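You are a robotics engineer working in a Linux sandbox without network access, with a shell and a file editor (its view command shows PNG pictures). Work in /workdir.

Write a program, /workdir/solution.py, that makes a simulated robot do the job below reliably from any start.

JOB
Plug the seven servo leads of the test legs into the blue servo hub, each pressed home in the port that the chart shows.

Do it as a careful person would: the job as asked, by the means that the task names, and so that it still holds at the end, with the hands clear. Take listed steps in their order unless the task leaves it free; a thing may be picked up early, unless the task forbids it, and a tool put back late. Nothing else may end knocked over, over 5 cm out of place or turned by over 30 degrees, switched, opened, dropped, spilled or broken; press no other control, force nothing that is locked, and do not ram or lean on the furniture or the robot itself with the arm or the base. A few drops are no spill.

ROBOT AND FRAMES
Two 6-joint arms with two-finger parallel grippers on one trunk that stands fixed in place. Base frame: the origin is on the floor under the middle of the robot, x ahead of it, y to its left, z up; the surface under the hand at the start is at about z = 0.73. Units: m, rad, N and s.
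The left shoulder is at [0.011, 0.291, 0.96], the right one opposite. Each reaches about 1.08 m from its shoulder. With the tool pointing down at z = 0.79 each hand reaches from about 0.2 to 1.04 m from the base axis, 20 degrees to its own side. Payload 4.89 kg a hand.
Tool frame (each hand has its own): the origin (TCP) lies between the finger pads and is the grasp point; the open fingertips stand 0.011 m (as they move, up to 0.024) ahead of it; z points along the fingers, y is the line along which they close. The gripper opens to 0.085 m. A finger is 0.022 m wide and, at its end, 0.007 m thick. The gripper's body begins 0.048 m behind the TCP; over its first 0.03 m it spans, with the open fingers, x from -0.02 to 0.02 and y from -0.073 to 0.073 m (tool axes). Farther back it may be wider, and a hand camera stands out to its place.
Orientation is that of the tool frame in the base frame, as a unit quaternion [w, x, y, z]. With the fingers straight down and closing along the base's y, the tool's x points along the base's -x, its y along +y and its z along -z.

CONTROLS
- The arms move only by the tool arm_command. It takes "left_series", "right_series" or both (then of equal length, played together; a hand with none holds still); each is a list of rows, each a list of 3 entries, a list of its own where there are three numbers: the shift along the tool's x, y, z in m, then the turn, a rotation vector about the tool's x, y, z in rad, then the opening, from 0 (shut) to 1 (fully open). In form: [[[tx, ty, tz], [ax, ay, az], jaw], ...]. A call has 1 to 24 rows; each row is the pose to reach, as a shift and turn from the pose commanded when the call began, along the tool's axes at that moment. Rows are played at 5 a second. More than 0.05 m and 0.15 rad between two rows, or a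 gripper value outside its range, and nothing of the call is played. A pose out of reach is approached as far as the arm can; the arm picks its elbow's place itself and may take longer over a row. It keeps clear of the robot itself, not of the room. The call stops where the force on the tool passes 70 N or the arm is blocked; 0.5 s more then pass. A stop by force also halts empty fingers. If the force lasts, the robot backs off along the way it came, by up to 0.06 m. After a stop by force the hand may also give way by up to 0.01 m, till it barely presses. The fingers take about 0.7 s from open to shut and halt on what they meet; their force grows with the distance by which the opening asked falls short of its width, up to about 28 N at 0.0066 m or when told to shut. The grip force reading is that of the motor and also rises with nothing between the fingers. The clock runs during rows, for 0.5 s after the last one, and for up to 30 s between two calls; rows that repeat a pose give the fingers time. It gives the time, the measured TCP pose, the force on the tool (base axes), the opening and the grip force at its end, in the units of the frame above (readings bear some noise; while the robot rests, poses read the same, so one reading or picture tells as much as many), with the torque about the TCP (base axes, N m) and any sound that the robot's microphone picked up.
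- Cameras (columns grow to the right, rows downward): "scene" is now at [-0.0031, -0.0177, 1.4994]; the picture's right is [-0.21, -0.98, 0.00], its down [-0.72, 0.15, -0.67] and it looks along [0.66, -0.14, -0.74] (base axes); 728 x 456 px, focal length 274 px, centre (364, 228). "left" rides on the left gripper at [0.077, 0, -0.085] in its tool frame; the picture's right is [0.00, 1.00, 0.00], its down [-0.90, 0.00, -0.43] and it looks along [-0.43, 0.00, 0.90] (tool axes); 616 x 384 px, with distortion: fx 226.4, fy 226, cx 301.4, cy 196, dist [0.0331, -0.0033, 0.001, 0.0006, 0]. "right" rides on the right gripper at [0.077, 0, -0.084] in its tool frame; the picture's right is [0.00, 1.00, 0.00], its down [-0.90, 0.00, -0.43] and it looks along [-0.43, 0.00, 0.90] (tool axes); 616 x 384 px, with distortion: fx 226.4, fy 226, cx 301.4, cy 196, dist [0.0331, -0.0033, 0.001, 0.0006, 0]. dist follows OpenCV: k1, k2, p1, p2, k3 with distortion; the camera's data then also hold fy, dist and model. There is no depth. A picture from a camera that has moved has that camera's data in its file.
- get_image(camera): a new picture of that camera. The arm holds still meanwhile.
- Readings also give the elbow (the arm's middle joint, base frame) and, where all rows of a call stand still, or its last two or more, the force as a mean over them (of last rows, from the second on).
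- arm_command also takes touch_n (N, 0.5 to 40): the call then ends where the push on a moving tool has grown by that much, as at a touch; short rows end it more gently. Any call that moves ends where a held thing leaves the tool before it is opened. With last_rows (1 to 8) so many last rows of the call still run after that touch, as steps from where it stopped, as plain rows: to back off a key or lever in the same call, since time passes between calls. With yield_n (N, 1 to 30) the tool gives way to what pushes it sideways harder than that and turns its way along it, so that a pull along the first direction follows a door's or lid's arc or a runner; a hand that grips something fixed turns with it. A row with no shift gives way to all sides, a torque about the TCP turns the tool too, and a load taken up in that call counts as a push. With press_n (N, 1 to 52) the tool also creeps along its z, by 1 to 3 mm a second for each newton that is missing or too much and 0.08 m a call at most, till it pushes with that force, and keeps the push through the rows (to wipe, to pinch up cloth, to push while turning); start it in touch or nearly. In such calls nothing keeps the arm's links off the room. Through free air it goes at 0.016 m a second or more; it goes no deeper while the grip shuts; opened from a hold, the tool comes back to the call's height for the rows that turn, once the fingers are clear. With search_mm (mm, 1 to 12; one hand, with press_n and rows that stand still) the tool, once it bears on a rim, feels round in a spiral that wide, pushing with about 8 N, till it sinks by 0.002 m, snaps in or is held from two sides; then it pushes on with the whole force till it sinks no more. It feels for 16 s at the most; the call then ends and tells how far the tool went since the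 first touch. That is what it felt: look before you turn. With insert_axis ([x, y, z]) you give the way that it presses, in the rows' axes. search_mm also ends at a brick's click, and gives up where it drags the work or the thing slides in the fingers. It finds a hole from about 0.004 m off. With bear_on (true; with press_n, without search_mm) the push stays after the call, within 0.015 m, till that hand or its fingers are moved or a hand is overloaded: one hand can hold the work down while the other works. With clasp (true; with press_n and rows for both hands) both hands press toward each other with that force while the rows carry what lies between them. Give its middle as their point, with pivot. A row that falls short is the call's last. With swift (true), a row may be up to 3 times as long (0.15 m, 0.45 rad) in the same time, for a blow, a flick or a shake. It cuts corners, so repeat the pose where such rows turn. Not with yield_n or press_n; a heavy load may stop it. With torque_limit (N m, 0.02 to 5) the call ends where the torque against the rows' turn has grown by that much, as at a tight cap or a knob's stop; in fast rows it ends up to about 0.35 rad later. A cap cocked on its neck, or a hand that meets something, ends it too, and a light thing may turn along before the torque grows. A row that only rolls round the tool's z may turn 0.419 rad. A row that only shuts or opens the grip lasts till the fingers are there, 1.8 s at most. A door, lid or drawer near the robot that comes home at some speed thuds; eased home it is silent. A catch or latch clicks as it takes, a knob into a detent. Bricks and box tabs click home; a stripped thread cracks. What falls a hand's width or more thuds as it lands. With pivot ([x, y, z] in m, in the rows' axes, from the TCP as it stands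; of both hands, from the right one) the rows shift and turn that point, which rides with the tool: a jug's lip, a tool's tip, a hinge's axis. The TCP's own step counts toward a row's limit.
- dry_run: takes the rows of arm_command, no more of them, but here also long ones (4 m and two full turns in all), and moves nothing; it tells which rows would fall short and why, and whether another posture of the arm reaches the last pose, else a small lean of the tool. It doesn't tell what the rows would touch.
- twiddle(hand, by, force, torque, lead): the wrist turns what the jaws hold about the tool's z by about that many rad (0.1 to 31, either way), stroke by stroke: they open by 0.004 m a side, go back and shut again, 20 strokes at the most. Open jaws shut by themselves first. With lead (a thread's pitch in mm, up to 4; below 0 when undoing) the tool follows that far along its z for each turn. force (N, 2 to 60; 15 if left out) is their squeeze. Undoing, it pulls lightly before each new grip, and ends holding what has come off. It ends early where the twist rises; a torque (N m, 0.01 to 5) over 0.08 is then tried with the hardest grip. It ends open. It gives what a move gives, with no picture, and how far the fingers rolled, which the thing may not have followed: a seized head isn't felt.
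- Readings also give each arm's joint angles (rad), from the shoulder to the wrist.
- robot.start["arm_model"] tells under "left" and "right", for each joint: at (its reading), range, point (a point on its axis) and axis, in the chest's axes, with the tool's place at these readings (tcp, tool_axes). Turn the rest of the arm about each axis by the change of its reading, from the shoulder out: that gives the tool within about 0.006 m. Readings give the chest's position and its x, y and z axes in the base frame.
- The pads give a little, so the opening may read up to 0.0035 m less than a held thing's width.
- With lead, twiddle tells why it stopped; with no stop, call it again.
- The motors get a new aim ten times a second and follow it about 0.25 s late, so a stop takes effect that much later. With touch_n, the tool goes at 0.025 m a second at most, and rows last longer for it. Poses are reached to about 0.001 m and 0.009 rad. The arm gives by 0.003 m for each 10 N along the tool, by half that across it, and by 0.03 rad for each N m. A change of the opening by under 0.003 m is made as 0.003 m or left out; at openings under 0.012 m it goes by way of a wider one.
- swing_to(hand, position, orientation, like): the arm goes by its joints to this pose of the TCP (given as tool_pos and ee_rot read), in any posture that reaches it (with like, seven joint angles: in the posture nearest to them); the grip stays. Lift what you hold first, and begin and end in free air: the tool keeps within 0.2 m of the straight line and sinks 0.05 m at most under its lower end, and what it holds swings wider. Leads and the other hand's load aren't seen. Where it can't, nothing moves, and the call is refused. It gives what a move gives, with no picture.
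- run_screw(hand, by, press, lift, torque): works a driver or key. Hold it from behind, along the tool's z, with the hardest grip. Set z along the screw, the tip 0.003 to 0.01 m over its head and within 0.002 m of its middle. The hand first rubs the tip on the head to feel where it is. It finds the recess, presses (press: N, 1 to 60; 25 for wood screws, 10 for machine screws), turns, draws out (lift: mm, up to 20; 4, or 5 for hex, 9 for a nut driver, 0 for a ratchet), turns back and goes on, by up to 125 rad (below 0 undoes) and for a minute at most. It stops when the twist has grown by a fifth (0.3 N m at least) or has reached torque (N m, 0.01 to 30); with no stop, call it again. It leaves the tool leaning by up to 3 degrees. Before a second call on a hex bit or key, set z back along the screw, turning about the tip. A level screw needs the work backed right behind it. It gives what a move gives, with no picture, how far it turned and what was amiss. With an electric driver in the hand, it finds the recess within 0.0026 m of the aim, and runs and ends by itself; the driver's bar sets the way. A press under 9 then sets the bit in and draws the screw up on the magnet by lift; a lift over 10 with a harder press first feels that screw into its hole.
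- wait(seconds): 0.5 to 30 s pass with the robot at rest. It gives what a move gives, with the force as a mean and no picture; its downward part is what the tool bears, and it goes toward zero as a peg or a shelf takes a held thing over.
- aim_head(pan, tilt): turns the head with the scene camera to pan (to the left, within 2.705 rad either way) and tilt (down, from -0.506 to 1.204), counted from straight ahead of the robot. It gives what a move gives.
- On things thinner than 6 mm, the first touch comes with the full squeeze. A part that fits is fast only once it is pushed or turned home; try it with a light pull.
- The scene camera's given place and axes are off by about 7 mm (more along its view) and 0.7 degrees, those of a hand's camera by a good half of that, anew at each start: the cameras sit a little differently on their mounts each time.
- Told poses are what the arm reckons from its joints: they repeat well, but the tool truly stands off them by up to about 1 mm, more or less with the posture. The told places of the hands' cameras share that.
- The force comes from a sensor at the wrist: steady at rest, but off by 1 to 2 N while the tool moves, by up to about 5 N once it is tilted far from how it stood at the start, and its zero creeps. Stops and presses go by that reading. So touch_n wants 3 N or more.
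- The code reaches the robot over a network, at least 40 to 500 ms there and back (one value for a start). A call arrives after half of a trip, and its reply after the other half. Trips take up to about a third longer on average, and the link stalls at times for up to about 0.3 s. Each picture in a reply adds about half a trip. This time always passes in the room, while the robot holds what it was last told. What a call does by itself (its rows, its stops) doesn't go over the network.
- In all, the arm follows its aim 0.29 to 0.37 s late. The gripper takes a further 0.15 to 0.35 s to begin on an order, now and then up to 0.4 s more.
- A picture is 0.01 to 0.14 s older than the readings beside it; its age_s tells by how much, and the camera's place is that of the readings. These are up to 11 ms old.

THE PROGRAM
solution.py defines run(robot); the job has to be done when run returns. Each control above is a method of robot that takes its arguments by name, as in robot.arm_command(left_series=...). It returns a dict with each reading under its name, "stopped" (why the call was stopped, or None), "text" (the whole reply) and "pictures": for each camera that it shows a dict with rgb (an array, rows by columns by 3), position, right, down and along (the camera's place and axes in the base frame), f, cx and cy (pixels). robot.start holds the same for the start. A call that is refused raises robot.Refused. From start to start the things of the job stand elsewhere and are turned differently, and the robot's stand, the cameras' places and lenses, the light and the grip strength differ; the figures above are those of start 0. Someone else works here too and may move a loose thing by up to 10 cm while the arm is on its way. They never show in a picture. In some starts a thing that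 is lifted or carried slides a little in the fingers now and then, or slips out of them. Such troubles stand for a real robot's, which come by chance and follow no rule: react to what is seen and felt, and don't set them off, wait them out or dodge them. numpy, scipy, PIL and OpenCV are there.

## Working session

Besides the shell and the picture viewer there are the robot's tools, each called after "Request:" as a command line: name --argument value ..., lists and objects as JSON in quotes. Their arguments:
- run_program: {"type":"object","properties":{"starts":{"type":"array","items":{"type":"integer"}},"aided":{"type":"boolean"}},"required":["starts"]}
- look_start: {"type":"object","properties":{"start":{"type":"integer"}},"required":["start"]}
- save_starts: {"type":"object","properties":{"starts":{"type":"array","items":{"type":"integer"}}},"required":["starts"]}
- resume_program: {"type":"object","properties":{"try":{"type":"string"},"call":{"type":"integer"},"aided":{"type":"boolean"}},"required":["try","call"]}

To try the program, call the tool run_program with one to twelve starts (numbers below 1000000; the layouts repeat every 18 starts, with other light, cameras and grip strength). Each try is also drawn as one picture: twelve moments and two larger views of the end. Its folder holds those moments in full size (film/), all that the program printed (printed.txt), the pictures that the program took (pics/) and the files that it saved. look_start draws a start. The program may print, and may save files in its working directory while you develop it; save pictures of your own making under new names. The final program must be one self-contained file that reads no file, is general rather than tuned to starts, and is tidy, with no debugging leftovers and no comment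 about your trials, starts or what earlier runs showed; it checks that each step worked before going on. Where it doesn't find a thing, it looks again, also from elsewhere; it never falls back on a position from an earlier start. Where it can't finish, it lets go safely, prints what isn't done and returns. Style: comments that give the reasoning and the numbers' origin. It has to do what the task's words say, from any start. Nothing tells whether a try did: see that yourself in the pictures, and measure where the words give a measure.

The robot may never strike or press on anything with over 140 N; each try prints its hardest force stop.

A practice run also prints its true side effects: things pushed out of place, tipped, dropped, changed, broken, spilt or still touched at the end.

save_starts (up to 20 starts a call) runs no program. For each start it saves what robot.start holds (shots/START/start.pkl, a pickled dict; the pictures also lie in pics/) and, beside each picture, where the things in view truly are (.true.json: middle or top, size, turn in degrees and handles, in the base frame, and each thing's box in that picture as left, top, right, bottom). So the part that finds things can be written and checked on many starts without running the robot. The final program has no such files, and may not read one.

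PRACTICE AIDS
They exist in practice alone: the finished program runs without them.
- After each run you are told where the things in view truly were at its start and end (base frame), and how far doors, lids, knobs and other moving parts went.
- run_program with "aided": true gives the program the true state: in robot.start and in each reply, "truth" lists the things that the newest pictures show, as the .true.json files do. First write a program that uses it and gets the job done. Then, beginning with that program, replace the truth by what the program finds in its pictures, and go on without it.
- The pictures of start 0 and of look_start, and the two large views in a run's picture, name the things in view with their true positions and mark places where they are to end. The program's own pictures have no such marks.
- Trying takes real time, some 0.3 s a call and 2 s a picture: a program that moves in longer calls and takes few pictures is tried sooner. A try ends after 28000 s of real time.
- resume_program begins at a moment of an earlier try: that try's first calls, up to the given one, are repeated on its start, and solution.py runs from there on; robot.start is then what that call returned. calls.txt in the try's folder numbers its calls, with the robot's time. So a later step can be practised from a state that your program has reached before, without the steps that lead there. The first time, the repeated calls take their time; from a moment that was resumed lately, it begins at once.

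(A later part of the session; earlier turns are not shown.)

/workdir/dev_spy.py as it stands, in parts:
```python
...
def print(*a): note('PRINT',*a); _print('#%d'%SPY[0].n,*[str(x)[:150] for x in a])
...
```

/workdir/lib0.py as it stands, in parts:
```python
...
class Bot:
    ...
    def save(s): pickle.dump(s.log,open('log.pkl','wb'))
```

View /workdir/runs/038_start67/film.png

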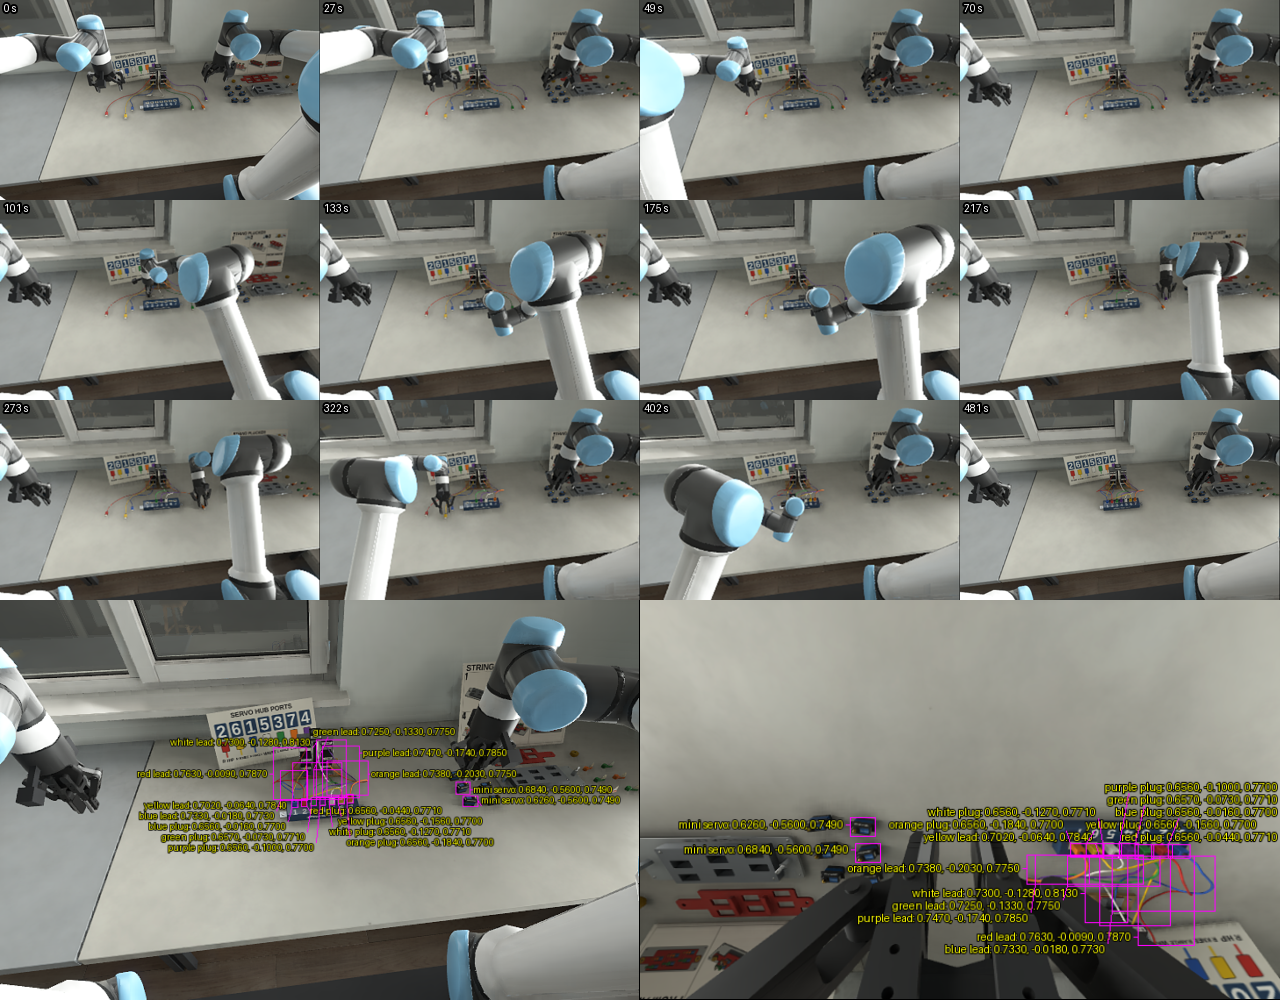

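Request:
run_program --starts '[72,73,74,75,76,77,1003,20011,300017,450002,777777,999983]' --aided false

```text
start 72: the program ran to its end; ended at 517 s after 273 calls; force stops 0; side effects: none; picture: runs/039_start72/film.png
truly, at the start (base frame, m): red lead middle [0.703, 0.027, 0.759]; red plug middle [0.556, 0.147, 0.735], turned 91.0 degrees; yellow lead middle [0.688, -0.002, 0.747]; yellow plug middle [0.555, 0.065, 0.735], turned 90.0 degrees; blue lead middle [0.674, -0.04, 0.735]; blue plug middle [0.545, -0.005, 0.735], turned 92.0 degrees; white lead middle [0.722, -0.17, 0.779]; white plug middle [0.682, -0.124, 0.735], turned 8.0 degrees; green lead middle [0.711, -0.272, 0.735]; green plug middle [0.607, -0.322, 0.735], turned 95.0 degrees; orange lead middle [0.717, -0.303, 0.747]; orange plug middle [0.606, -0.386, 0.735], turned 93.0 degrees; purple lead middle [0.722, -0.328, 0.759]; purple plug middle [0.585, -0.445, 0.735], turned 87.0 degrees; mini servo middle [0.576, -0.61, 0.749], turned -99.0 degrees; port chart middle [0.906, 0.123, 0.815], turned -90.0 degrees
truly, at the end (base frame, m): red lead middle [0.71, -0.053, 0.784]; red plug middle [0.606, -0.094, 0.771], turned 91.0 degrees; yellow lead middle [0.653, -0.115, 0.781]; yellow plug middle [0.606, -0.206, 0.77], turned 90.0 degrees; blue lead middle [0.684, -0.059, 0.767]; blue plug middle [0.606, -0.066, 0.77], turned 90.0 degrees; white lead middle [0.68, -0.178, 0.813]; white plug middle [0.606, -0.177, 0.771], turned 89.0 degrees; green lead middle [0.668, -0.184, 0.779]; green plug middle [0.606, -0.122, 0.771], turned 90.0 degrees; orange lead middle [0.691, -0.255, 0.773]; orange plug middle [0.606, -0.234, 0.771], turned 91.0 degrees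; purple lead middle [0.682, -0.227, 0.785]; purple plug middle [0.606, -0.15, 0.77], turned 90.0 degrees; mini servo middle [0.576, -0.61, 0.749], turned -99.0 degrees; mini servo middle [0.634, -0.61, 0.749], turned -78.0 degrees
All seven leads are plugged in.

start 73: the program ran to its end; ended at 532 s after 266 calls; force stops 0; side effects: none; picture: runs/039_start73/film.png
truly, at the start (base frame, m): red lead middle [0.661, 0.186, 0.761]; red plug middle [0.531, 0.322, 0.735], turned 96.0 degrees; yellow lead middle [0.661, 0.155, 0.747]; yellow plug middle [0.549, 0.244, 0.735], turned 86.0 degrees; blue lead middle [0.619, 0.116, 0.735]; blue plug middle [0.491, 0.186, 0.735], turned 96.0 degrees; white lead middle [0.668, -0.035, 0.781]; white plug middle [0.635, 0.003, 0.735], turned -6.0 degrees; green lead middle [0.624, -0.111, 0.735]; green plug middle [0.495, -0.153, 0.735], turned 88.0 degrees; orange lead middle [0.633, -0.147, 0.747]; orange plug middle [0.497, -0.214, 0.735], turned 85.0 degrees; purple lead middle [0.66, -0.174, 0.759]; purple plug middle [0.511, -0.288, 0.735], turned 97.0 degrees; port chart middle [0.79, 0.302, 0.815], turned -90.0 degrees; mini servo middle [0.526, -0.46, 0.749], turned -99.0 degrees
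truly, at the end (base frame, m): red lead middle [0.659, 0.095, 0.787]; red plug middle [0.556, 0.056, 0.77], turned 91.0 degrees; yellow lead middle [0.605, 0.034, 0.777]; yellow plug middle [0.556, -0.056, 0.77], turned 90.0 degrees; blue lead middle [0.635, 0.086, 0.77]; blue plug middle [0.556, 0.084, 0.77], turned 90.0 degrees; white lead middle [0.632, -0.029, 0.813]; white plug middle [0.556, -0.027, 0.771], turned 89.0 degrees; green lead middle [0.622, -0.033, 0.777]; green plug middle [0.556, 0.028, 0.771], turned 90.0 degrees; orange lead middle [0.638, -0.106, 0.773]; orange plug middle [0.556, -0.085, 0.771], turned 91.0 degrees; purple lead middle [0.632, -0.078, 0.785]; purple plug middle [0.556, 0.0, 0.77], turned 89.0 degrees; mini servo middle [0.526, -0.46, 0.749], turned -99.0 degrees; mini servo middle [0.584, -0.46, 0.749], turned -78.0 degrees
All seven leads are plugged in.

start 74: the program ran to its end; ended at 467 s after 266 calls; force stops 0; side effects: none; picture: runs/039_start74/film.png
truly, at the start (base frame, m): red lead middle [0.662, 0.027, 0.759]; red plug middle [0.516, 0.137, 0.735], turned 96.0 degrees; yellow lead middle [0.663, 0.003, 0.747]; yellow plug middle [0.55, 0.08, 0.735], turned 89.0 degrees; blue lead middle [0.643, -0.026, 0.735]; blue plug middle [0.53, 0.03, 0.735], turned 98.0 degrees; white lead middle [0.675, -0.151, 0.779]; white plug middle [0.644, -0.088, 0.735], turned 8.0 degrees; green lead middle [0.609, -0.262, 0.737]; green plug middle [0.479, -0.34, 0.735], turned 87.0 degrees; orange lead middle [0.667, -0.293, 0.747]; orange plug middle [0.548, -0.352, 0.735], turned 98.0 degrees; purple lead middle [0.665, -0.334, 0.76]; purple plug middle [0.532, -0.463, 0.735], turned 85.0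 degrees; mini servo middle [0.584, -0.61, 0.749], turned -78.0 degrees; mini servo middle [0.642, -0.61, 0.749], turned -82.0 degrees
truly, at the end (base frame, m): red lead middle [0.662, -0.055, 0.784]; red plug middle [0.556, -0.095, 0.771], turned 90.0 degrees; yellow lead middle [0.606, -0.116, 0.777]; yellow plug middle [0.556, -0.206, 0.77], turned 91.0 degrees; blue lead middle [0.634, -0.061, 0.768]; blue plug middle [0.556, -0.066, 0.77], turned 90.0 degrees; white lead middle [0.633, -0.175, 0.812]; white plug middle [0.556, -0.177, 0.771], turned 90.0 degrees; green lead middle [0.626, -0.167, 0.782]; green plug middle [0.557, -0.123, 0.771], turned 90.0 degrees; orange lead middle [0.639, -0.257, 0.77]; orange plug middle [0.556, -0.235, 0.771], turned 90.0 degrees; purple lead middle [0.637, -0.227, 0.785]; purple plug middle [0.556, -0.15, 0.77], turned 90.0 degrees; mini servo middle [0.526, -0.61, 0.749], turned -99.0 degrees; mini servo middle [0.584, -0.61, 0.749], turned -78.0 degrees
All seven leads are plugged in.

start 75: the program ran to its end; ended at 491 s after 266 calls; force stops 0; side effects: none; picture: runs/039_start75/film.png
truly, at the start (base frame, m): red lead middle [0.656, 0.077, 0.759]; red plug middle [0.51, 0.203, 0.735], turned 84.0 degrees; yellow lead middle [0.626, 0.055, 0.748]; yellow plug middle [0.499, 0.155, 0.735], turned 95.0 degrees; blue lead middle [0.633, 0.019, 0.735]; blue plug middle [0.511, 0.075, 0.735], turned 85.0 degrees; white lead middle [0.677, -0.104, 0.779]; white plug middle [0.649, -0.043, 0.735], turned 6.0 degrees; green lead middle [0.629, -0.216, 0.735]; green plug middle [0.503, -0.265, 0.735], turned 90.0 degrees; orange lead middle [0.656, -0.248, 0.747]; orange plug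 middle [0.533, -0.313, 0.735], turned 89.0 degrees; purple lead middle [0.686, -0.276, 0.759]; purple plug middle [0.565, -0.385, 0.735], turned 83.0 degrees; mini servo middle [0.642, -0.56, 0.749], turned -82.0 degrees; mini servo middle [0.584, -0.56, 0.749], turned -78.0 degrees
truly, at the end (base frame, m): red lead middle [0.661, -0.004, 0.783]; red plug middle [0.556, -0.044, 0.771], turned 90.0 degrees; yellow lead middle [0.613, -0.075, 0.776]; yellow plug middle [0.556, -0.156, 0.77], turned 90.0 degrees; blue lead middle [0.635, -0.009, 0.766]; blue plug middle [0.556, -0.016, 0.77], turned 90.0 degrees; white lead middle [0.631, -0.129, 0.812]; white plug middle [0.556, -0.127, 0.771], turned 90.0 degrees; green lead middle [0.62, -0.137, 0.777]; green plug middle [0.556, -0.073, 0.771], turned 89.0 degrees; orange lead middle [0.639, -0.205, 0.772]; orange plug middle [0.556, -0.184, 0.771], turned 90.0 degrees; purple lead middle [0.632, -0.177, 0.784]; purple plug middle [0.556, -0.1, 0.77], turned 90.0 degrees; mini servo middle [0.526, -0.56, 0.749], turned -99.0 degrees; mini servo middle [0.584, -0.56, 0.749], turned -78.0 degrees
All seven leads are plugged in.

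start 76: the program ran to its end; ended at 550 s after 266 calls; force stops 0; side effects: none; picture: runs/039_start76/film.png
truly, at the start (base frame, m): red lead middle [0.736, 0.07, 0.758]; red plug middle [0.605, 0.167, 0.735], turned 90.0 degrees; yellow lead middle [0.693, 0.051, 0.747]; yellow plug middle [0.564, 0.129, 0.735], turned 90.0 degrees; blue lead middle [0.66, 0.01, 0.736]; blue plug middle [0.528, 0.086, 0.735], turned 83.0 degrees; white lead middle [0.711, -0.1, 0.779]; white plug middle [0.671, -0.036, 0.735], turned 4.0 degrees; green lead middle [0.7, -0.222, 0.735]; green plug middle [0.589, -0.274, 0.735], turned 91.0 degrees; orange lead middle [0.722, -0.253, 0.747]; orange plug middle [0.615, -0.339, 0.735], turned 96.0 degrees; purple lead middle [0.703, -0.281, 0.76]; purple plug middle [0.564, -0.409, 0.735], turned 84.0 degrees; port chart middle [0.837, 0.202, 0.815], turned -86.0 degrees; mini servo middle [0.576, -0.56, 0.749], turned -99.0 degrees
truly, at the end (base frame, m): red lead middle [0.706, -0.001, 0.781]; red plug middle [0.606, -0.044, 0.771], turned 91.0 degrees; yellow lead middle [0.654, -0.066, 0.781]; yellow plug middle [0.606, -0.156, 0.77], turned 90.0 degrees; blue lead middle [0.68, -0.011, 0.762]; blue plug middle [0.606, -0.016, 0.77], turned 90.0 degrees; white lead middle [0.682, -0.126, 0.812]; white plug middle [0.607, -0.126, 0.771], turned 90.0 degrees; green lead middle [0.669, -0.135, 0.778]; green plug middle [0.607, -0.073, 0.771], turned 89.0 degrees; orange lead middle [0.689, -0.207, 0.773]; orange plug middle [0.606, -0.185, 0.771], turned 91.0 degrees; purple lead middle [0.687, -0.176, 0.786]; purple plug middle [0.606, -0.1, 0.77], turned 90.0 degrees; mini servo middle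 [0.576, -0.56, 0.749], turned -99.0 degrees; mini servo middle [0.634, -0.56, 0.749], turned -78.0 degrees
All seven leads are plugged in.

start 77: the program ran to its end; ended at 520 s after 265 calls; force stops 0; side effects: none; picture: runs/039_start77/film.png
truly, at the start (base frame, m): red lead middle [0.711, 0.178, 0.759]; red plug middle [0.567, 0.301, 0.735], turned 87.0 degrees; yellow lead middle [0.716, 0.154, 0.747]; yellow plug middle [0.61, 0.239, 0.735], turned 91.0 degrees; blue lead middle [0.665, 0.122, 0.738]; blue plug middle [0.542, 0.211, 0.735], turned 89.0 degrees; white lead middle [0.707, 0.0, 0.779]; white plug middle [0.66, 0.062, 0.735], turned 7.0 degrees; green lead middle [0.659, -0.115, 0.738]; green plug middle [0.531, -0.198, 0.736], turned 94.0 degrees; orange lead middle [0.671, -0.152, 0.748]; orange plug middle [0.54, -0.256, 0.735], turned 93.0 degrees; purple lead middle [0.696, -0.178, 0.759]; purple plug middle [0.552, -0.314, 0.735], turned 98.0 degrees; mini servo middle [0.634, -0.46, 0.749], turned -78.0 degrees; mini servo middle [0.576, -0.46, 0.749], turned -99.0 degrees
truly, at the end (base frame, m): red lead middle [0.713, 0.097, 0.783]; red plug middle [0.606, 0.056, 0.771], turned 91.0 degrees; yellow lead middle [0.655, 0.032, 0.776]; yellow plug middle [0.606, -0.056, 0.77], turned 90.0 degrees; blue lead middle [0.682, 0.085, 0.765]; blue plug middle [0.606, 0.084, 0.77], turned 90.0 degrees; white lead middle [0.681, -0.025, 0.813]; white plug middle [0.606, -0.027, 0.771], turned 89.0 degrees; green lead middle [0.675, -0.018, 0.787]; green plug middle [0.606, 0.027, 0.771], turned 90.0 degrees; orange lead middle [0.686, -0.102, 0.778]; orange plug middle [0.606, -0.085, 0.771], turned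 91.0 degrees; purple lead middle [0.699, -0.074, 0.785]; purple plug middle [0.606, 0.0, 0.77], turned 90.0 degrees; mini servo middle [0.576, -0.46, 0.749], turned -99.0 degrees; mini servo middle [0.57, -0.535, 0.749], turned -84.0 degrees
All seven leads are plugged in.

start 1003: the program ran to its end; ended at 461 s after 267 calls; force stops 0; side effects: none; picture: runs/039_start1003/film.png
truly, at the start (base frame, m): red lead middle [0.752, 0.084, 0.76]; red plug middle [0.622, 0.228, 0.735], turned 93.0 degrees; yellow lead middle [0.732, 0.047, 0.748]; yellow plug middle [0.59, 0.117, 0.735], turned 90.0 degrees; blue lead middle [0.747, 0.02, 0.735]; blue plug middle [0.644, 0.077, 0.735], turned 87.0 degrees; white lead middle [0.767, -0.099, 0.779]; white plug middle [0.74, -0.034, 0.735], turned -2.0 degrees; green lead middle [0.729, -0.221, 0.735]; green plug middle [0.607, -0.285, 0.735], turned 84.0 degrees; orange lead middle [0.733, -0.253, 0.748]; orange plug middle [0.604, -0.351, 0.735], turned 97.0 degrees; purple lead middle [0.787, -0.277, 0.759]; purple plug middle [0.668, -0.389, 0.735], turned 82.0 degrees; mini servo middle [0.684, -0.56, 0.749], turned -78.0 degrees; mini servo middle [0.626, -0.56, 0.749], turned -99.0 degrees
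truly, at the end (base frame, m): red lead middle [0.763, -0.009, 0.787]; red plug middle [0.656, -0.044, 0.771], turned 91.0 degrees; yellow lead middle [0.702, -0.065, 0.784]; yellow plug middle [0.656, -0.156, 0.77], turned 90.0 degrees; blue lead middle [0.733, -0.018, 0.773]; blue plug middle [0.656, -0.016, 0.77], turned 90.0 degrees; white lead middle [0.73, -0.128, 0.813]; white plug middle [0.656, -0.127, 0.771], turned 90.0 degrees; green lead middle [0.725, -0.132, 0.776]; green plug middle [0.657, -0.073, 0.771], turned 90.0 degrees; orange lead middle [0.737, -0.204, 0.776]; orange plug middle [0.656, -0.184, 0.771], turned 91.0 degrees; purple lead middle [0.747, -0.174, 0.785]; purple plug middle [0.656, -0.1, 0.77], turned 90.0 degrees; mini servo middle [0.626, -0.56, 0.749], turned -99.0 degrees; mini servo middle [0.684, -0.56, 0.749], turned -78.0 degrees
All seven leads are plugged in.

start 20011: the program ran to its end; ended at 559 s after 268 calls; force stops 0; side effects: none; picture: runs/039_start20011/film.png
truly, at the start (base frame, m): red lead middle [0.752, 0.084, 0.76]; red plug middle [0.622, 0.227, 0.735], turned 93.0 degrees; yellow lead middle [0.732, 0.047, 0.748]; yellow plug middle [0.59, 0.117, 0.735], turned 90.0 degrees; blue lead middle [0.747, 0.019, 0.735]; blue plug middle [0.644, 0.077, 0.735], turned 87.0 degrees; white lead middle [0.767, -0.099, 0.779]; white plug middle [0.74, -0.035, 0.735], turned -2.0 degrees; green lead middle [0.729, -0.221, 0.735]; green plug middle [0.607, -0.285, 0.735], turned 84.0 degrees; orange lead middle [0.733, -0.254, 0.748]; orange plug middle [0.604, -0.351, 0.735], turned 97.0 degrees; purple lead middle [0.787, -0.277, 0.759]; purple plug middle [0.668, -0.389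, 0.735], turned 82.0 degrees; mini servo middle [0.626, -0.56, 0.749], turned -99.0 degrees; mini servo middle [0.684, -0.56, 0.749], turned -78.0 degrees
truly, at the end (base frame, m): red lead middle [0.762, -0.01, 0.787]; red plug middle [0.656, -0.044, 0.771], turned 92.0 degrees; yellow lead middle [0.702, -0.065, 0.784]; yellow plug middle [0.656, -0.156, 0.77], turned 91.0 degrees; blue lead middle [0.733, -0.018, 0.773]; blue plug middle [0.656, -0.016, 0.77], turned 91.0 degrees; white lead middle [0.73, -0.127, 0.814]; white plug middle [0.656, -0.126, 0.771], turned 90.0 degrees; green lead middle [0.724, -0.132, 0.776]; green plug middle [0.656, -0.073, 0.771], turned 89.0 degrees; orange lead middle [0.737, -0.205, 0.775]; orange plug middle [0.656, -0.185, 0.771], turned 91.0 degrees; purple lead middle [0.748, -0.174, 0.785]; purple plug middle [0.656, -0.1, 0.77], turned 90.0 degrees; mini servo middle [0.626, -0.56, 0.749], turned -99.0 degrees; mini servo middle [0.684, -0.56, 0.749], turned -78.0 degrees
All seven leads are plugged in.

start 300017: the program ran to its end; ended at 531 s after 283 calls; force stops 0; side effects: none; picture: runs/039_start300017/film.png
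truly, at the start (base frame, m): red lead middle [0.686, 0.121, 0.758]; red plug middle [0.557, 0.225, 0.735], turned 86.0 degrees; yellow lead middle [0.621, 0.106, 0.749]; yellow plug middle [0.499, 0.219, 0.735], turned 92.0 degrees; blue lead middle [0.612, 0.068, 0.738]; blue plug middle [0.485, 0.152, 0.735], turned 91.0 degrees; white lead middle [0.668, -0.085, 0.781]; white plug middle [0.631, -0.048, 0.735], turned -3.0 degrees; green lead middle [0.625, -0.157, 0.735]; green plug middle [0.497, -0.188, 0.735], turned 94.0 degrees; orange lead middle [0.674, -0.195, 0.747]; orange plug middle [0.565, -0.252, 0.735], turned 90.0 degrees; purple lead middle [0.679, -0.233, 0.759]; purple plug middle [0.552, -0.37, 0.735], turned 93.0 degrees; mini servo middle [0.584, -0.51, 0.749], turned -78.0 degrees; mini servo middle [0.642, -0.51, 0.749], turned -82.0 degrees
truly, at the end (base frame, m): red lead middle [0.655, 0.05, 0.78]; red plug middle [0.556, 0.006, 0.771], turned 90.0 degrees; yellow lead middle [0.613, -0.029, 0.775]; yellow plug middle [0.556, -0.106, 0.77], turned 90.0 degrees; blue lead middle [0.629, 0.037, 0.76]; blue plug middle [0.556, 0.034, 0.77], turned 90.0 degrees; white lead middle [0.628, -0.081, 0.813]; white plug middle [0.556, -0.077, 0.771], turned 90.0 degrees; green lead middle [0.618, -0.086, 0.776]; green plug middle [0.556, -0.022, 0.771], turned 90.0 degrees; orange lead middle [0.639, -0.156, 0.77]; orange plug middle [0.556, -0.134, 0.771], turned 90.0 degrees; purple lead middle [0.639, -0.127, 0.784]; purple plug middle [0.556, -0.05, 0.77], turned 90.0 degrees; mini servo middle [0.526, -0.51, 0.749], turned -99.0 degrees; mini servo middle [0.584, -0.51, 0.749], turned -78.0 degrees
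All seven leads are plugged in.

start 450002: the program ran to its end; ended at 583 s after 275 calls; force stops 0; side effects: none; picture: runs/039_start450002/film.png
truly, at the start (base frame, m): red lead middle [0.662, 0.027, 0.759]; red plug middle [0.516, 0.137, 0.735], turned 96.0 degrees; yellow lead middle [0.663, 0.003, 0.747]; yellow plug middle [0.55, 0.08, 0.735], turned 89.0 degrees; blue lead middle [0.643, -0.026, 0.735]; blue plug middle [0.53, 0.03, 0.735], turned 98.0 degrees; white lead middle [0.675, -0.151, 0.779]; white plug middle [0.644, -0.088, 0.735], turned 8.0 degrees; green lead middle [0.609, -0.262, 0.737]; green plug middle [0.479, -0.34, 0.735], turned 87.0 degrees; orange lead middle [0.667, -0.293, 0.747]; orange plug middle [0.548, -0.352, 0.735], turned 98.0 degrees; purple lead middle [0.665, -0.334, 0.76]; purple plug middle [0.532, -0.463, 0.735], turned 85.0 degrees; mini servo middle [0.642, -0.61, 0.749], turned -82.0 degrees; mini servo middle [0.584, -0.61, 0.749], turned -78.0 degrees
truly, at the end (base frame, m): red lead middle [0.662, -0.054, 0.784]; red plug middle [0.556, -0.094, 0.771], turned 91.0 degrees; yellow lead middle [0.605, -0.116, 0.777]; yellow plug middle [0.556, -0.206, 0.77], turned 90.0 degrees; blue lead middle [0.635, -0.061, 0.768]; blue plug middle [0.556, -0.066, 0.771], turned 91.0 degrees; white lead middle [0.633, -0.176, 0.812]; white plug middle [0.556, -0.177, 0.771], turned 90.0 degrees; green lead middle [0.624, -0.166, 0.783]; green plug middle [0.556, -0.122, 0.771], turned 89.0 degrees; orange lead middle [0.64, -0.257, 0.77]; orange plug middle [0.556, -0.235, 0.771], turned 91.0 degrees; purple lead middle [0.634, -0.227, 0.784]; purple plug middle [0.556, -0.15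, 0.77], turned 90.0 degrees; mini servo middle [0.526, -0.61, 0.749], turned -99.0 degrees; mini servo middle [0.584, -0.61, 0.749], turned -78.0 degrees
All seven leads are plugged in.

start 777777: the program ran to its end; ended at 487 s after 266 calls; force stops 0; side effects: none; picture: runs/039_start777777/film.png
truly, at the start (base frame, m): red lead middle [0.704, 0.173, 0.759]; red plug middle [0.552, 0.278, 0.735], turned 96.0 degrees; yellow lead middle [0.699, 0.153, 0.747]; yellow plug middle [0.575, 0.237, 0.735], turned 86.0 degrees; blue lead middle [0.676, 0.118, 0.735]; blue plug middle [0.551, 0.177, 0.735], turned 95.0 degrees; white lead middle [0.707, -0.022, 0.78]; white plug middle [0.666, 0.026, 0.735], turned -5.0 degrees; green lead middle [0.695, -0.128, 0.735]; green plug middle [0.585, -0.196, 0.735], turned 86.0 degrees; orange lead middle [0.71, -0.156, 0.747]; orange plug middle [0.597, -0.245, 0.735], turned 89.0 degrees; purple lead middle [0.707, -0.186, 0.761]; purple plug middle [0.574, -0.322, 0.735], turned 85.0 degrees; mini servo middle [0.634, -0.46, 0.749], turned -78.0 degrees; mini servo middle [0.692, -0.46, 0.749], turned -82.0 degrees
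truly, at the end (base frame, m): red lead middle [0.712, 0.096, 0.784]; red plug middle [0.606, 0.056, 0.77], turned 90.0 degrees; yellow lead middle [0.654, 0.034, 0.779]; yellow plug middle [0.606, -0.056, 0.77], turned 90.0 degrees; blue lead middle [0.684, 0.088, 0.768]; blue plug middle [0.606, 0.084, 0.77], turned 90.0 degrees; white lead middle [0.681, -0.026, 0.813]; white plug middle [0.606, -0.028, 0.771], turned 90.0 degrees; green lead middle [0.672, -0.032, 0.778]; green plug middle [0.606, 0.027, 0.771], turned 88.0 degrees; orange lead middle [0.692, -0.104, 0.774]; orange plug middle [0.606, -0.084, 0.77], turned 90.0 degrees; purple lead middle [0.69, -0.075, 0.787]; purple plug middle [0.606, 0.0, 0.77], turned 90.0 degrees; mini servo middle [0.576, -0.46, 0.749], turned -99.0 degrees; mini servo middle [0.57, -0.535, 0.749], turned -84.0 degrees
All seven leads are plugged in.

start 999983: the program ran to its end; ended at 557 s after 272 calls; force stops 0; side effects: none; picture: runs/039_start999983/film.png
truly, at the start (base frame, m): red lead middle [0.686, 0.121, 0.758]; red plug middle [0.557, 0.225, 0.735], turned 86.0 degrees; yellow lead middle [0.621, 0.105, 0.749]; yellow plug middle [0.499, 0.219, 0.735], turned 92.0 degrees; blue lead middle [0.612, 0.067, 0.738]; blue plug middle [0.485, 0.151, 0.735], turned 91.0 degrees; white lead middle [0.668, -0.085, 0.781]; white plug middle [0.631, -0.048, 0.735], turned -3.0 degrees; green lead middle [0.625, -0.157, 0.735]; green plug middle [0.496, -0.188, 0.735], turned 94.0 degrees; orange lead middle [0.674, -0.196, 0.747]; orange plug middle [0.565, -0.252, 0.735], turned 90.0 degrees; purple lead middle [0.679, -0.233, 0.759]; purple plug middle [0.552, -0.37, 0.735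], turned 93.0 degrees; mini servo middle [0.526, -0.51, 0.749], turned -99.0 degrees; mini servo middle [0.584, -0.51, 0.749], turned -78.0 degrees
truly, at the end (base frame, m): red lead middle [0.657, 0.049, 0.78]; red plug middle [0.556, 0.006, 0.77], turned 91.0 degrees; yellow lead middle [0.614, -0.029, 0.775]; yellow plug middle [0.556, -0.106, 0.77], turned 90.0 degrees; blue lead middle [0.63, 0.037, 0.76]; blue plug middle [0.556, 0.034, 0.77], turned 90.0 degrees; white lead middle [0.628, -0.081, 0.813]; white plug middle [0.556, -0.078, 0.771], turned 89.0 degrees; green lead middle [0.618, -0.087, 0.777]; green plug middle [0.556, -0.022, 0.771], turned 89.0 degrees; orange lead middle [0.64, -0.156, 0.771]; orange plug middle [0.556, -0.134, 0.771], turned 90.0 degrees; purple lead middle [0.64, -0.127, 0.785]; purple plug middle [0.556, -0.05, 0.77], turned 90.0 degrees; mini servo middle [0.526, -0.51, 0.749], turned -99.0 degrees; mini servo middle [0.584, -0.51, 0.749], turned -78.0 degrees
All seven leads are plugged in.
```

```bash
cd /workdir && md5sum solution.py runs/039_start72/solution.py runs/038_start60/solution.py && cat runs/03[89]*/printed.txt | sort | uniq -c && python3 - <<'E'
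import glob
from PIL import Image
W=Image.new('RGB',(616*2,384*2))
for i,r in enumerate(['038_start64','039_start300017','039_start450002','039_start1003']):
    f=sorted(glob.glob(f'runs/{r}/pics/*.png'))[-1]; W.paste(Image.open(f).rotate(180),((i%2)*616,(i//2)*384))
W.save('v/a.png')
for r in sorted(glob.glob('runs/03[89]*')):
    L=[l.split() for l in open(r+'/calls.txt')]
    print(r[5:],len(L),{k:sum(l[3]==k for l in L) for k in ('arm_command','get_image','dry_run')})
E
grep -n "def push\|def press\|def insert\|def plug_in\|def seat\|print(" solution.py; rm -f tmp_49.png
```

```text
4b4cb295595bfde63a14b6f69ce732be  solution.py
4b4cb295595bfde63a14b6f69ce732be  runs/039_start72/solution.py
4b4cb295595bfde63a14b6f69ce732be  runs/038_start60/solution.py
     24 All seven leads are plugged in.
      1 green plug: it stands proud; drawing it out again
038_start60 274 {'arm_command': 193, 'get_image': 54, 'dry_run': 27}
038_start61 264 {'arm_command': 184, 'get_image': 54, 'dry_run': 26}
038_start62 264 {'arm_command': 184, 'get_image': 54, 'dry_run': 26}
038_start63 265 {'arm_command': 185, 'get_image': 54, 'dry_run': 26}
038_start64 284 {'arm_command': 202, 'get_image': 56, 'dry_run': 26}
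038_start65 274 {'arm_command': 193, 'get_image': 54, 'dry_run': 27}
038_start66 266 {'arm_command': 186, 'get_image': 54, 'dry_run': 26}
038_start67 268 {'arm_command': 187, 'get_image': 54, 'dry_run': 27}
038_start68 267 {'arm_command': 187, 'get_image': 54, 'dry_run': 26}
038_start69 264 {'arm_command': 184, 'get_image': 54, 'dry_run': 26}
038_start70 275 {'arm_command': 195, 'get_image': 54, 'dry_run': 26}
038_start71 272 {'arm_command': 191, 'get_image': 54, 'dry_run': 27}
039_start1003 267 {'arm_command': 186, 'get_image': 54, 'dry_run': 27}
039_start20011 268 {'arm_command': 187, 'get_image': 54, 'dry_run': 27}
039_start300017 283 {'arm_command': 202, 'get_image': 54, 'dry_run': 27}
039_start450002 275 {'arm_command': 195, 'get_image': 54, 'dry_run': 26}
039_start72 273 {'arm_command': 192, 'get_image': 54, 'dry_run': 27}
039_start73 266 {'arm_command': 186, 'get_image': 54, 'dry_run': 26}
039_start74 266 {'arm_command': 186, 'get_image': 54, 'dry_run': 26}
039_start75 266 {'arm_command': 186, 'get_image': 54, 'dry_run': 26}
039_start76 266 {'arm_command': 186, 'get_image': 54, 'dry_run': 26}
039_start77 265 {'arm_command': 185, 'get_image': 54, 'dry_run': 26}
039_start777777 266 {'arm_command': 186, 'get_image': 54, 'dry_run': 26}
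039_start999983 272 {'arm_command': 191, 'get_image': 54, 'dry_run': 27}
1291:    def push(self, arm, goal, rim):
1334:    def plug_in(self, arm, colour, hold):
1354:                print(f"{colour} plug: it stands proud; drawing it out again")
1367:        print(f"{colour} plug: it does not go in; laying it down for a new grip")
1379:                    print(f"{colour} plug: it is not to be seen")
1397:                print(f"{colour} plug: {why}")
1414:                print(f"{arm.name} hand: {why}")
1437:    def press_again(self, colour, rise):
1449:            print(f"{colour} plug: {why}")
1475:        print(f"Cannot go on: {why}")
1480:            print(f"{arm.name} hand: {why}")
1482:    print(f"Not pressed home: {', '.join(undone)}" if undone else "All seven leads are plugged in.")
```

View /workdir/v/a.png

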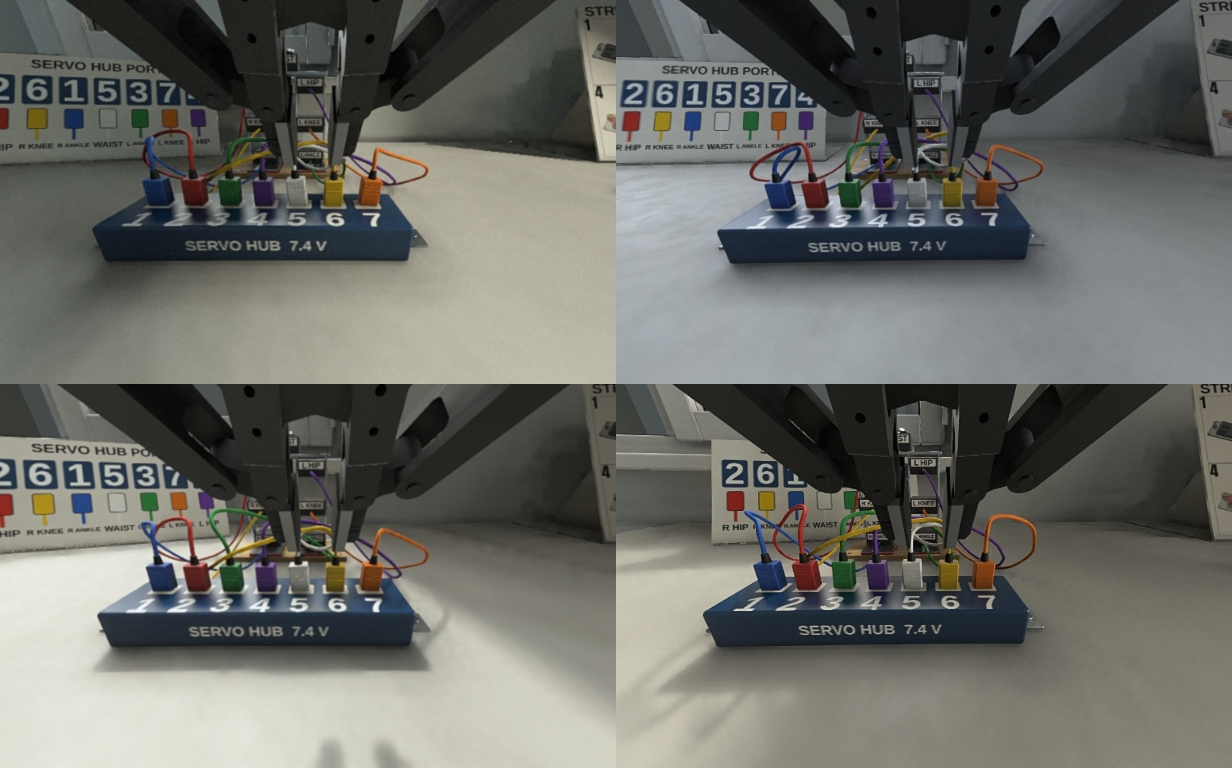

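```bash
cd /workdir && sed -n 1291,1368p solution.py && python3 - <<'E'
import glob,re
for r in ['038_start61','038_start60','038_start65','038_start70','038_start71','039_start72','039_start300017','039_start450002','039_start999983']:
    s=''.join({'arm_command':'a','get_image':'|','dry_run':''}.get(l.split()[3],'?') for l in open(f'runs/{r}/calls.txt'))
    print(r[4:],[len(x) for x in s.split('|')][11:])
E
```

```text
    def push(self, arm, goal, rim):
        """Push down by growing steps, giving way to the socket's side force; True if the plug snaps in.

        The push is steered by position: a stop by force would back off and draw the plug out again.
        It grows with the depth under the rim: from 2 mm on, a finger may also rub on a neighbour.
        """
        idle, snapped, height = arm.force, False, np.inf
        for _ in range(12):
            arm.bear(goal)
            force, sunk, height = arm.force - idle, height - arm.pose[2, 3], arm.pose[2, 3]
            snapped |= arm.heard("snap")
            stage = 1 if snapped else np.searchsorted([0.6 * MM, 2 * MM], rim - height)
            wanted = (RIM_PUSH, FULL_PUSH, HARD_PUSH)[stage]
            if force[2] > wanted - 3 and (snapped or sunk < 0.25 * MM):
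                break
            give = np.clip(force[:2] / SIDE_STIFFNESS, -0.7 * MM, 0.7 * MM)
            goal = shifted(goal, [*give, -np.clip((wanted - force[2]) / STIFFNESS, 0, 4 * MM)])
        arm.bear(pose(arm.pose[:3, 3] + [0.3 * MM, 0, -0.5 * MM], arm.aim[:3, :3]))
        return snapped

    def seek(self, arm, port, hold):
        """Push at the socket, and beside it for as long as the nose meets the rim; True once it snaps in."""
        rim = (over(port, 0, 0) @ hold)[2, 3]
        # The camera cannot see how far the plug has swung toward or away from it, so misses are
        # followed up along that line. The socket's chamfer draws a plug in from 1.3 mm off.
        for miss in (0, 2, -2, 4, -4):
            # Under load the leaning arm slips forward, so it aims 0.5 mm short.
            ahead = (0.5 - miss) * MM
            arm.move(over(port, ahead, 2 * MM) @ hold, stride=5 * MM)
            if self.push(arm, over(port, ahead, -3.5 * MM) @ hold, rim):
                return True
            entered = arm.pose[2, 3] < rim - 3 * MM
            arm.move(raised(arm.aim, rim + 2 * MM), stride=4 * MM)
            if entered:
                break
        return False

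    def let_go(self, arm):
        """Open by no more than the neighbours allow, and draw the fingers off."""
        arm.grip(LET_GO)
        back = arm.aim @ pose([0, 0, -0.03])
        arm.move(back, shifted(back, [-0.02, 0, 0.03]), stride=0.012)

    def plug_in(self, arm, colour, hold):
        """Press the held plug home. Gives the hold as last seen if it would not go in, else None."""
        told = arm.port(self.ports[colour])
        for sweep, last in ((6 * MM, False), (11 * MM, True)):
            arm.move(over(told, IN_FRONT, 0.025) @ hold, stride=0.012)
            hold = self.regard(arm, colour, hold)
            arm.move(over(told, IN_FRONT, 3 * MM) @ hold, stride=0.008)
            port = self.touch_hub(arm, told, hold)
            # Slid forward, the plug has too little of the pads; slid back, the fingers would meet the hub.
            slide = (port @ hold)[2, 3] - (told @ HOLD)[2, 3]
            if not -2.5 * MM < slide < 7 * MM:
                break
            # Skimming over the socket and past it, the nose shoves aside any lead that has sagged onto the hub.
            arm.move(over(port, IN_FRONT, 1.5 * MM) @ hold, over(port, -sweep, 1.5 * MM) @ hold, stride=5 * MM)
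            if self.seek(arm, port, hold):
                hold = self.regard(arm, colour, hold, slides=[0])
                # The catch also takes with a lead squeezed under the shoulder, 2 mm short of home.
                if last or (arm.pose @ np.linalg.inv(hold))[2, 3] < port[2, 3] + 1.1 * MM:
                    self.let_go(arm)
                    return None
                print(f"{colour} plug: it stands proud; drawing it out again")
            arm.move(raised(arm.aim, (over(port, 0, 0.025) @ hold)[2, 3]), stride=4 * MM)
        return shifted(hold, [0, 0, told[2, 3] - port[2, 3]])

    def deliver(self, arm, colour, hold):
        """Carry the held plug to its socket; True once it is in. Else it is set down again, still held."""
        port = arm.port(self.ports[colour])
        lane = over(port, 0.02, 0.047)
        arm.ease(*[each @ hold for each in self.ascent(self.seen[colour], port[:3, :3]) + [lane]])
        hold = self.plug_in(arm, colour, hold)
        if hold is None:
            self.home.add(colour)
            return True
        print(f"{colour} plug: it does not go in; laying it down for a new grip")
        place = (self.resting_places(colour, arm.table) + [self.seen[colour]])[0]
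start61 [1, 1, 2, 1, 1, 1, 2, 1, 9, 6, 10, 3, 1, 2, 6, 10, 3, 1, 2, 6, 10, 3, 1, 2, 5, 10, 4, 1, 2, 6, 10, 3, 1, 2, 5, 10, 3, 1, 2, 5, 10, 3, 1, 1]
start60 [1, 1, 2, 1, 1, 1, 2, 1, 10, 6, 11, 3, 1, 2, 6, 10, 3, 1, 2, 6, 10, 3, 1, 2, 5, 10, 4, 1, 2, 6, 11, 3, 1, 2, 5, 10, 3, 1, 8, 5, 10, 3, 1, 1]
start65 [1, 1, 2, 1, 1, 1, 1, 1, 8, 6, 15, 3, 1, 8, 6, 10, 3, 1, 2, 6, 10, 3, 1, 2, 5, 10, 4, 1, 2, 6, 10, 3, 1, 2, 5, 10, 3, 1, 2, 5, 10, 3, 1, 1]
start70 [1, 1, 2, 1, 1, 1, 2, 1, 9, 6, 10, 3, 1, 2, 6, 10, 3, 1, 2, 6, 16, 3, 1, 2, 5, 10, 4, 1, 2, 6, 15, 3, 1, 2, 5, 10, 3, 1, 2, 5, 10, 3, 1, 1]
start71 [1, 1, 2, 1, 1, 1, 2, 1, 9, 6, 10, 3, 1, 2, 6, 10, 3, 1, 2, 6, 11, 3, 1, 2, 5, 10, 4, 1, 2, 6, 10, 3, 1, 8, 5, 10, 3, 1, 2, 5, 10, 3, 1, 1]
start72 [1, 1, 1, 1, 2, 1, 2, 1, 9, 6, 11, 3, 1, 2, 6, 10, 3, 1, 2, 6, 10, 3, 1, 2, 5, 10, 4, 1, 2, 6, 11, 3, 1, 2, 5, 16, 3, 1, 2, 5, 10, 3, 1, 1]
start300017 [1, 1, 1, 1, 2, 1, 2, 1, 9, 6, 11, 3, 1, 8, 6, 10, 3, 1, 2, 6, 10, 3, 1, 2, 5, 10, 4, 1, 2, 6, 21, 3, 1, 2, 5, 10, 3, 1, 2, 5, 10, 3, 1, 1]
start450002 [1, 1, 2, 1, 1, 1, 2, 1, 10, 6, 10, 3, 1, 2, 6, 10, 3, 1, 2, 6, 10, 3, 1, 2, 5, 10, 4, 1, 2, 6, 20, 3, 1, 2, 5, 10, 3, 1, 2, 5, 10, 3, 1, 1]
start999983 [1, 1, 1, 1, 2, 1, 2, 1, 9, 6, 10, 3, 1, 8, 6, 10, 3, 1, 2, 6, 10, 3, 1, 2, 5, 10, 4, 1, 2, 6, 11, 3, 1, 2, 5, 10, 3, 1, 2, 5, 10, 3, 1, 1]
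```

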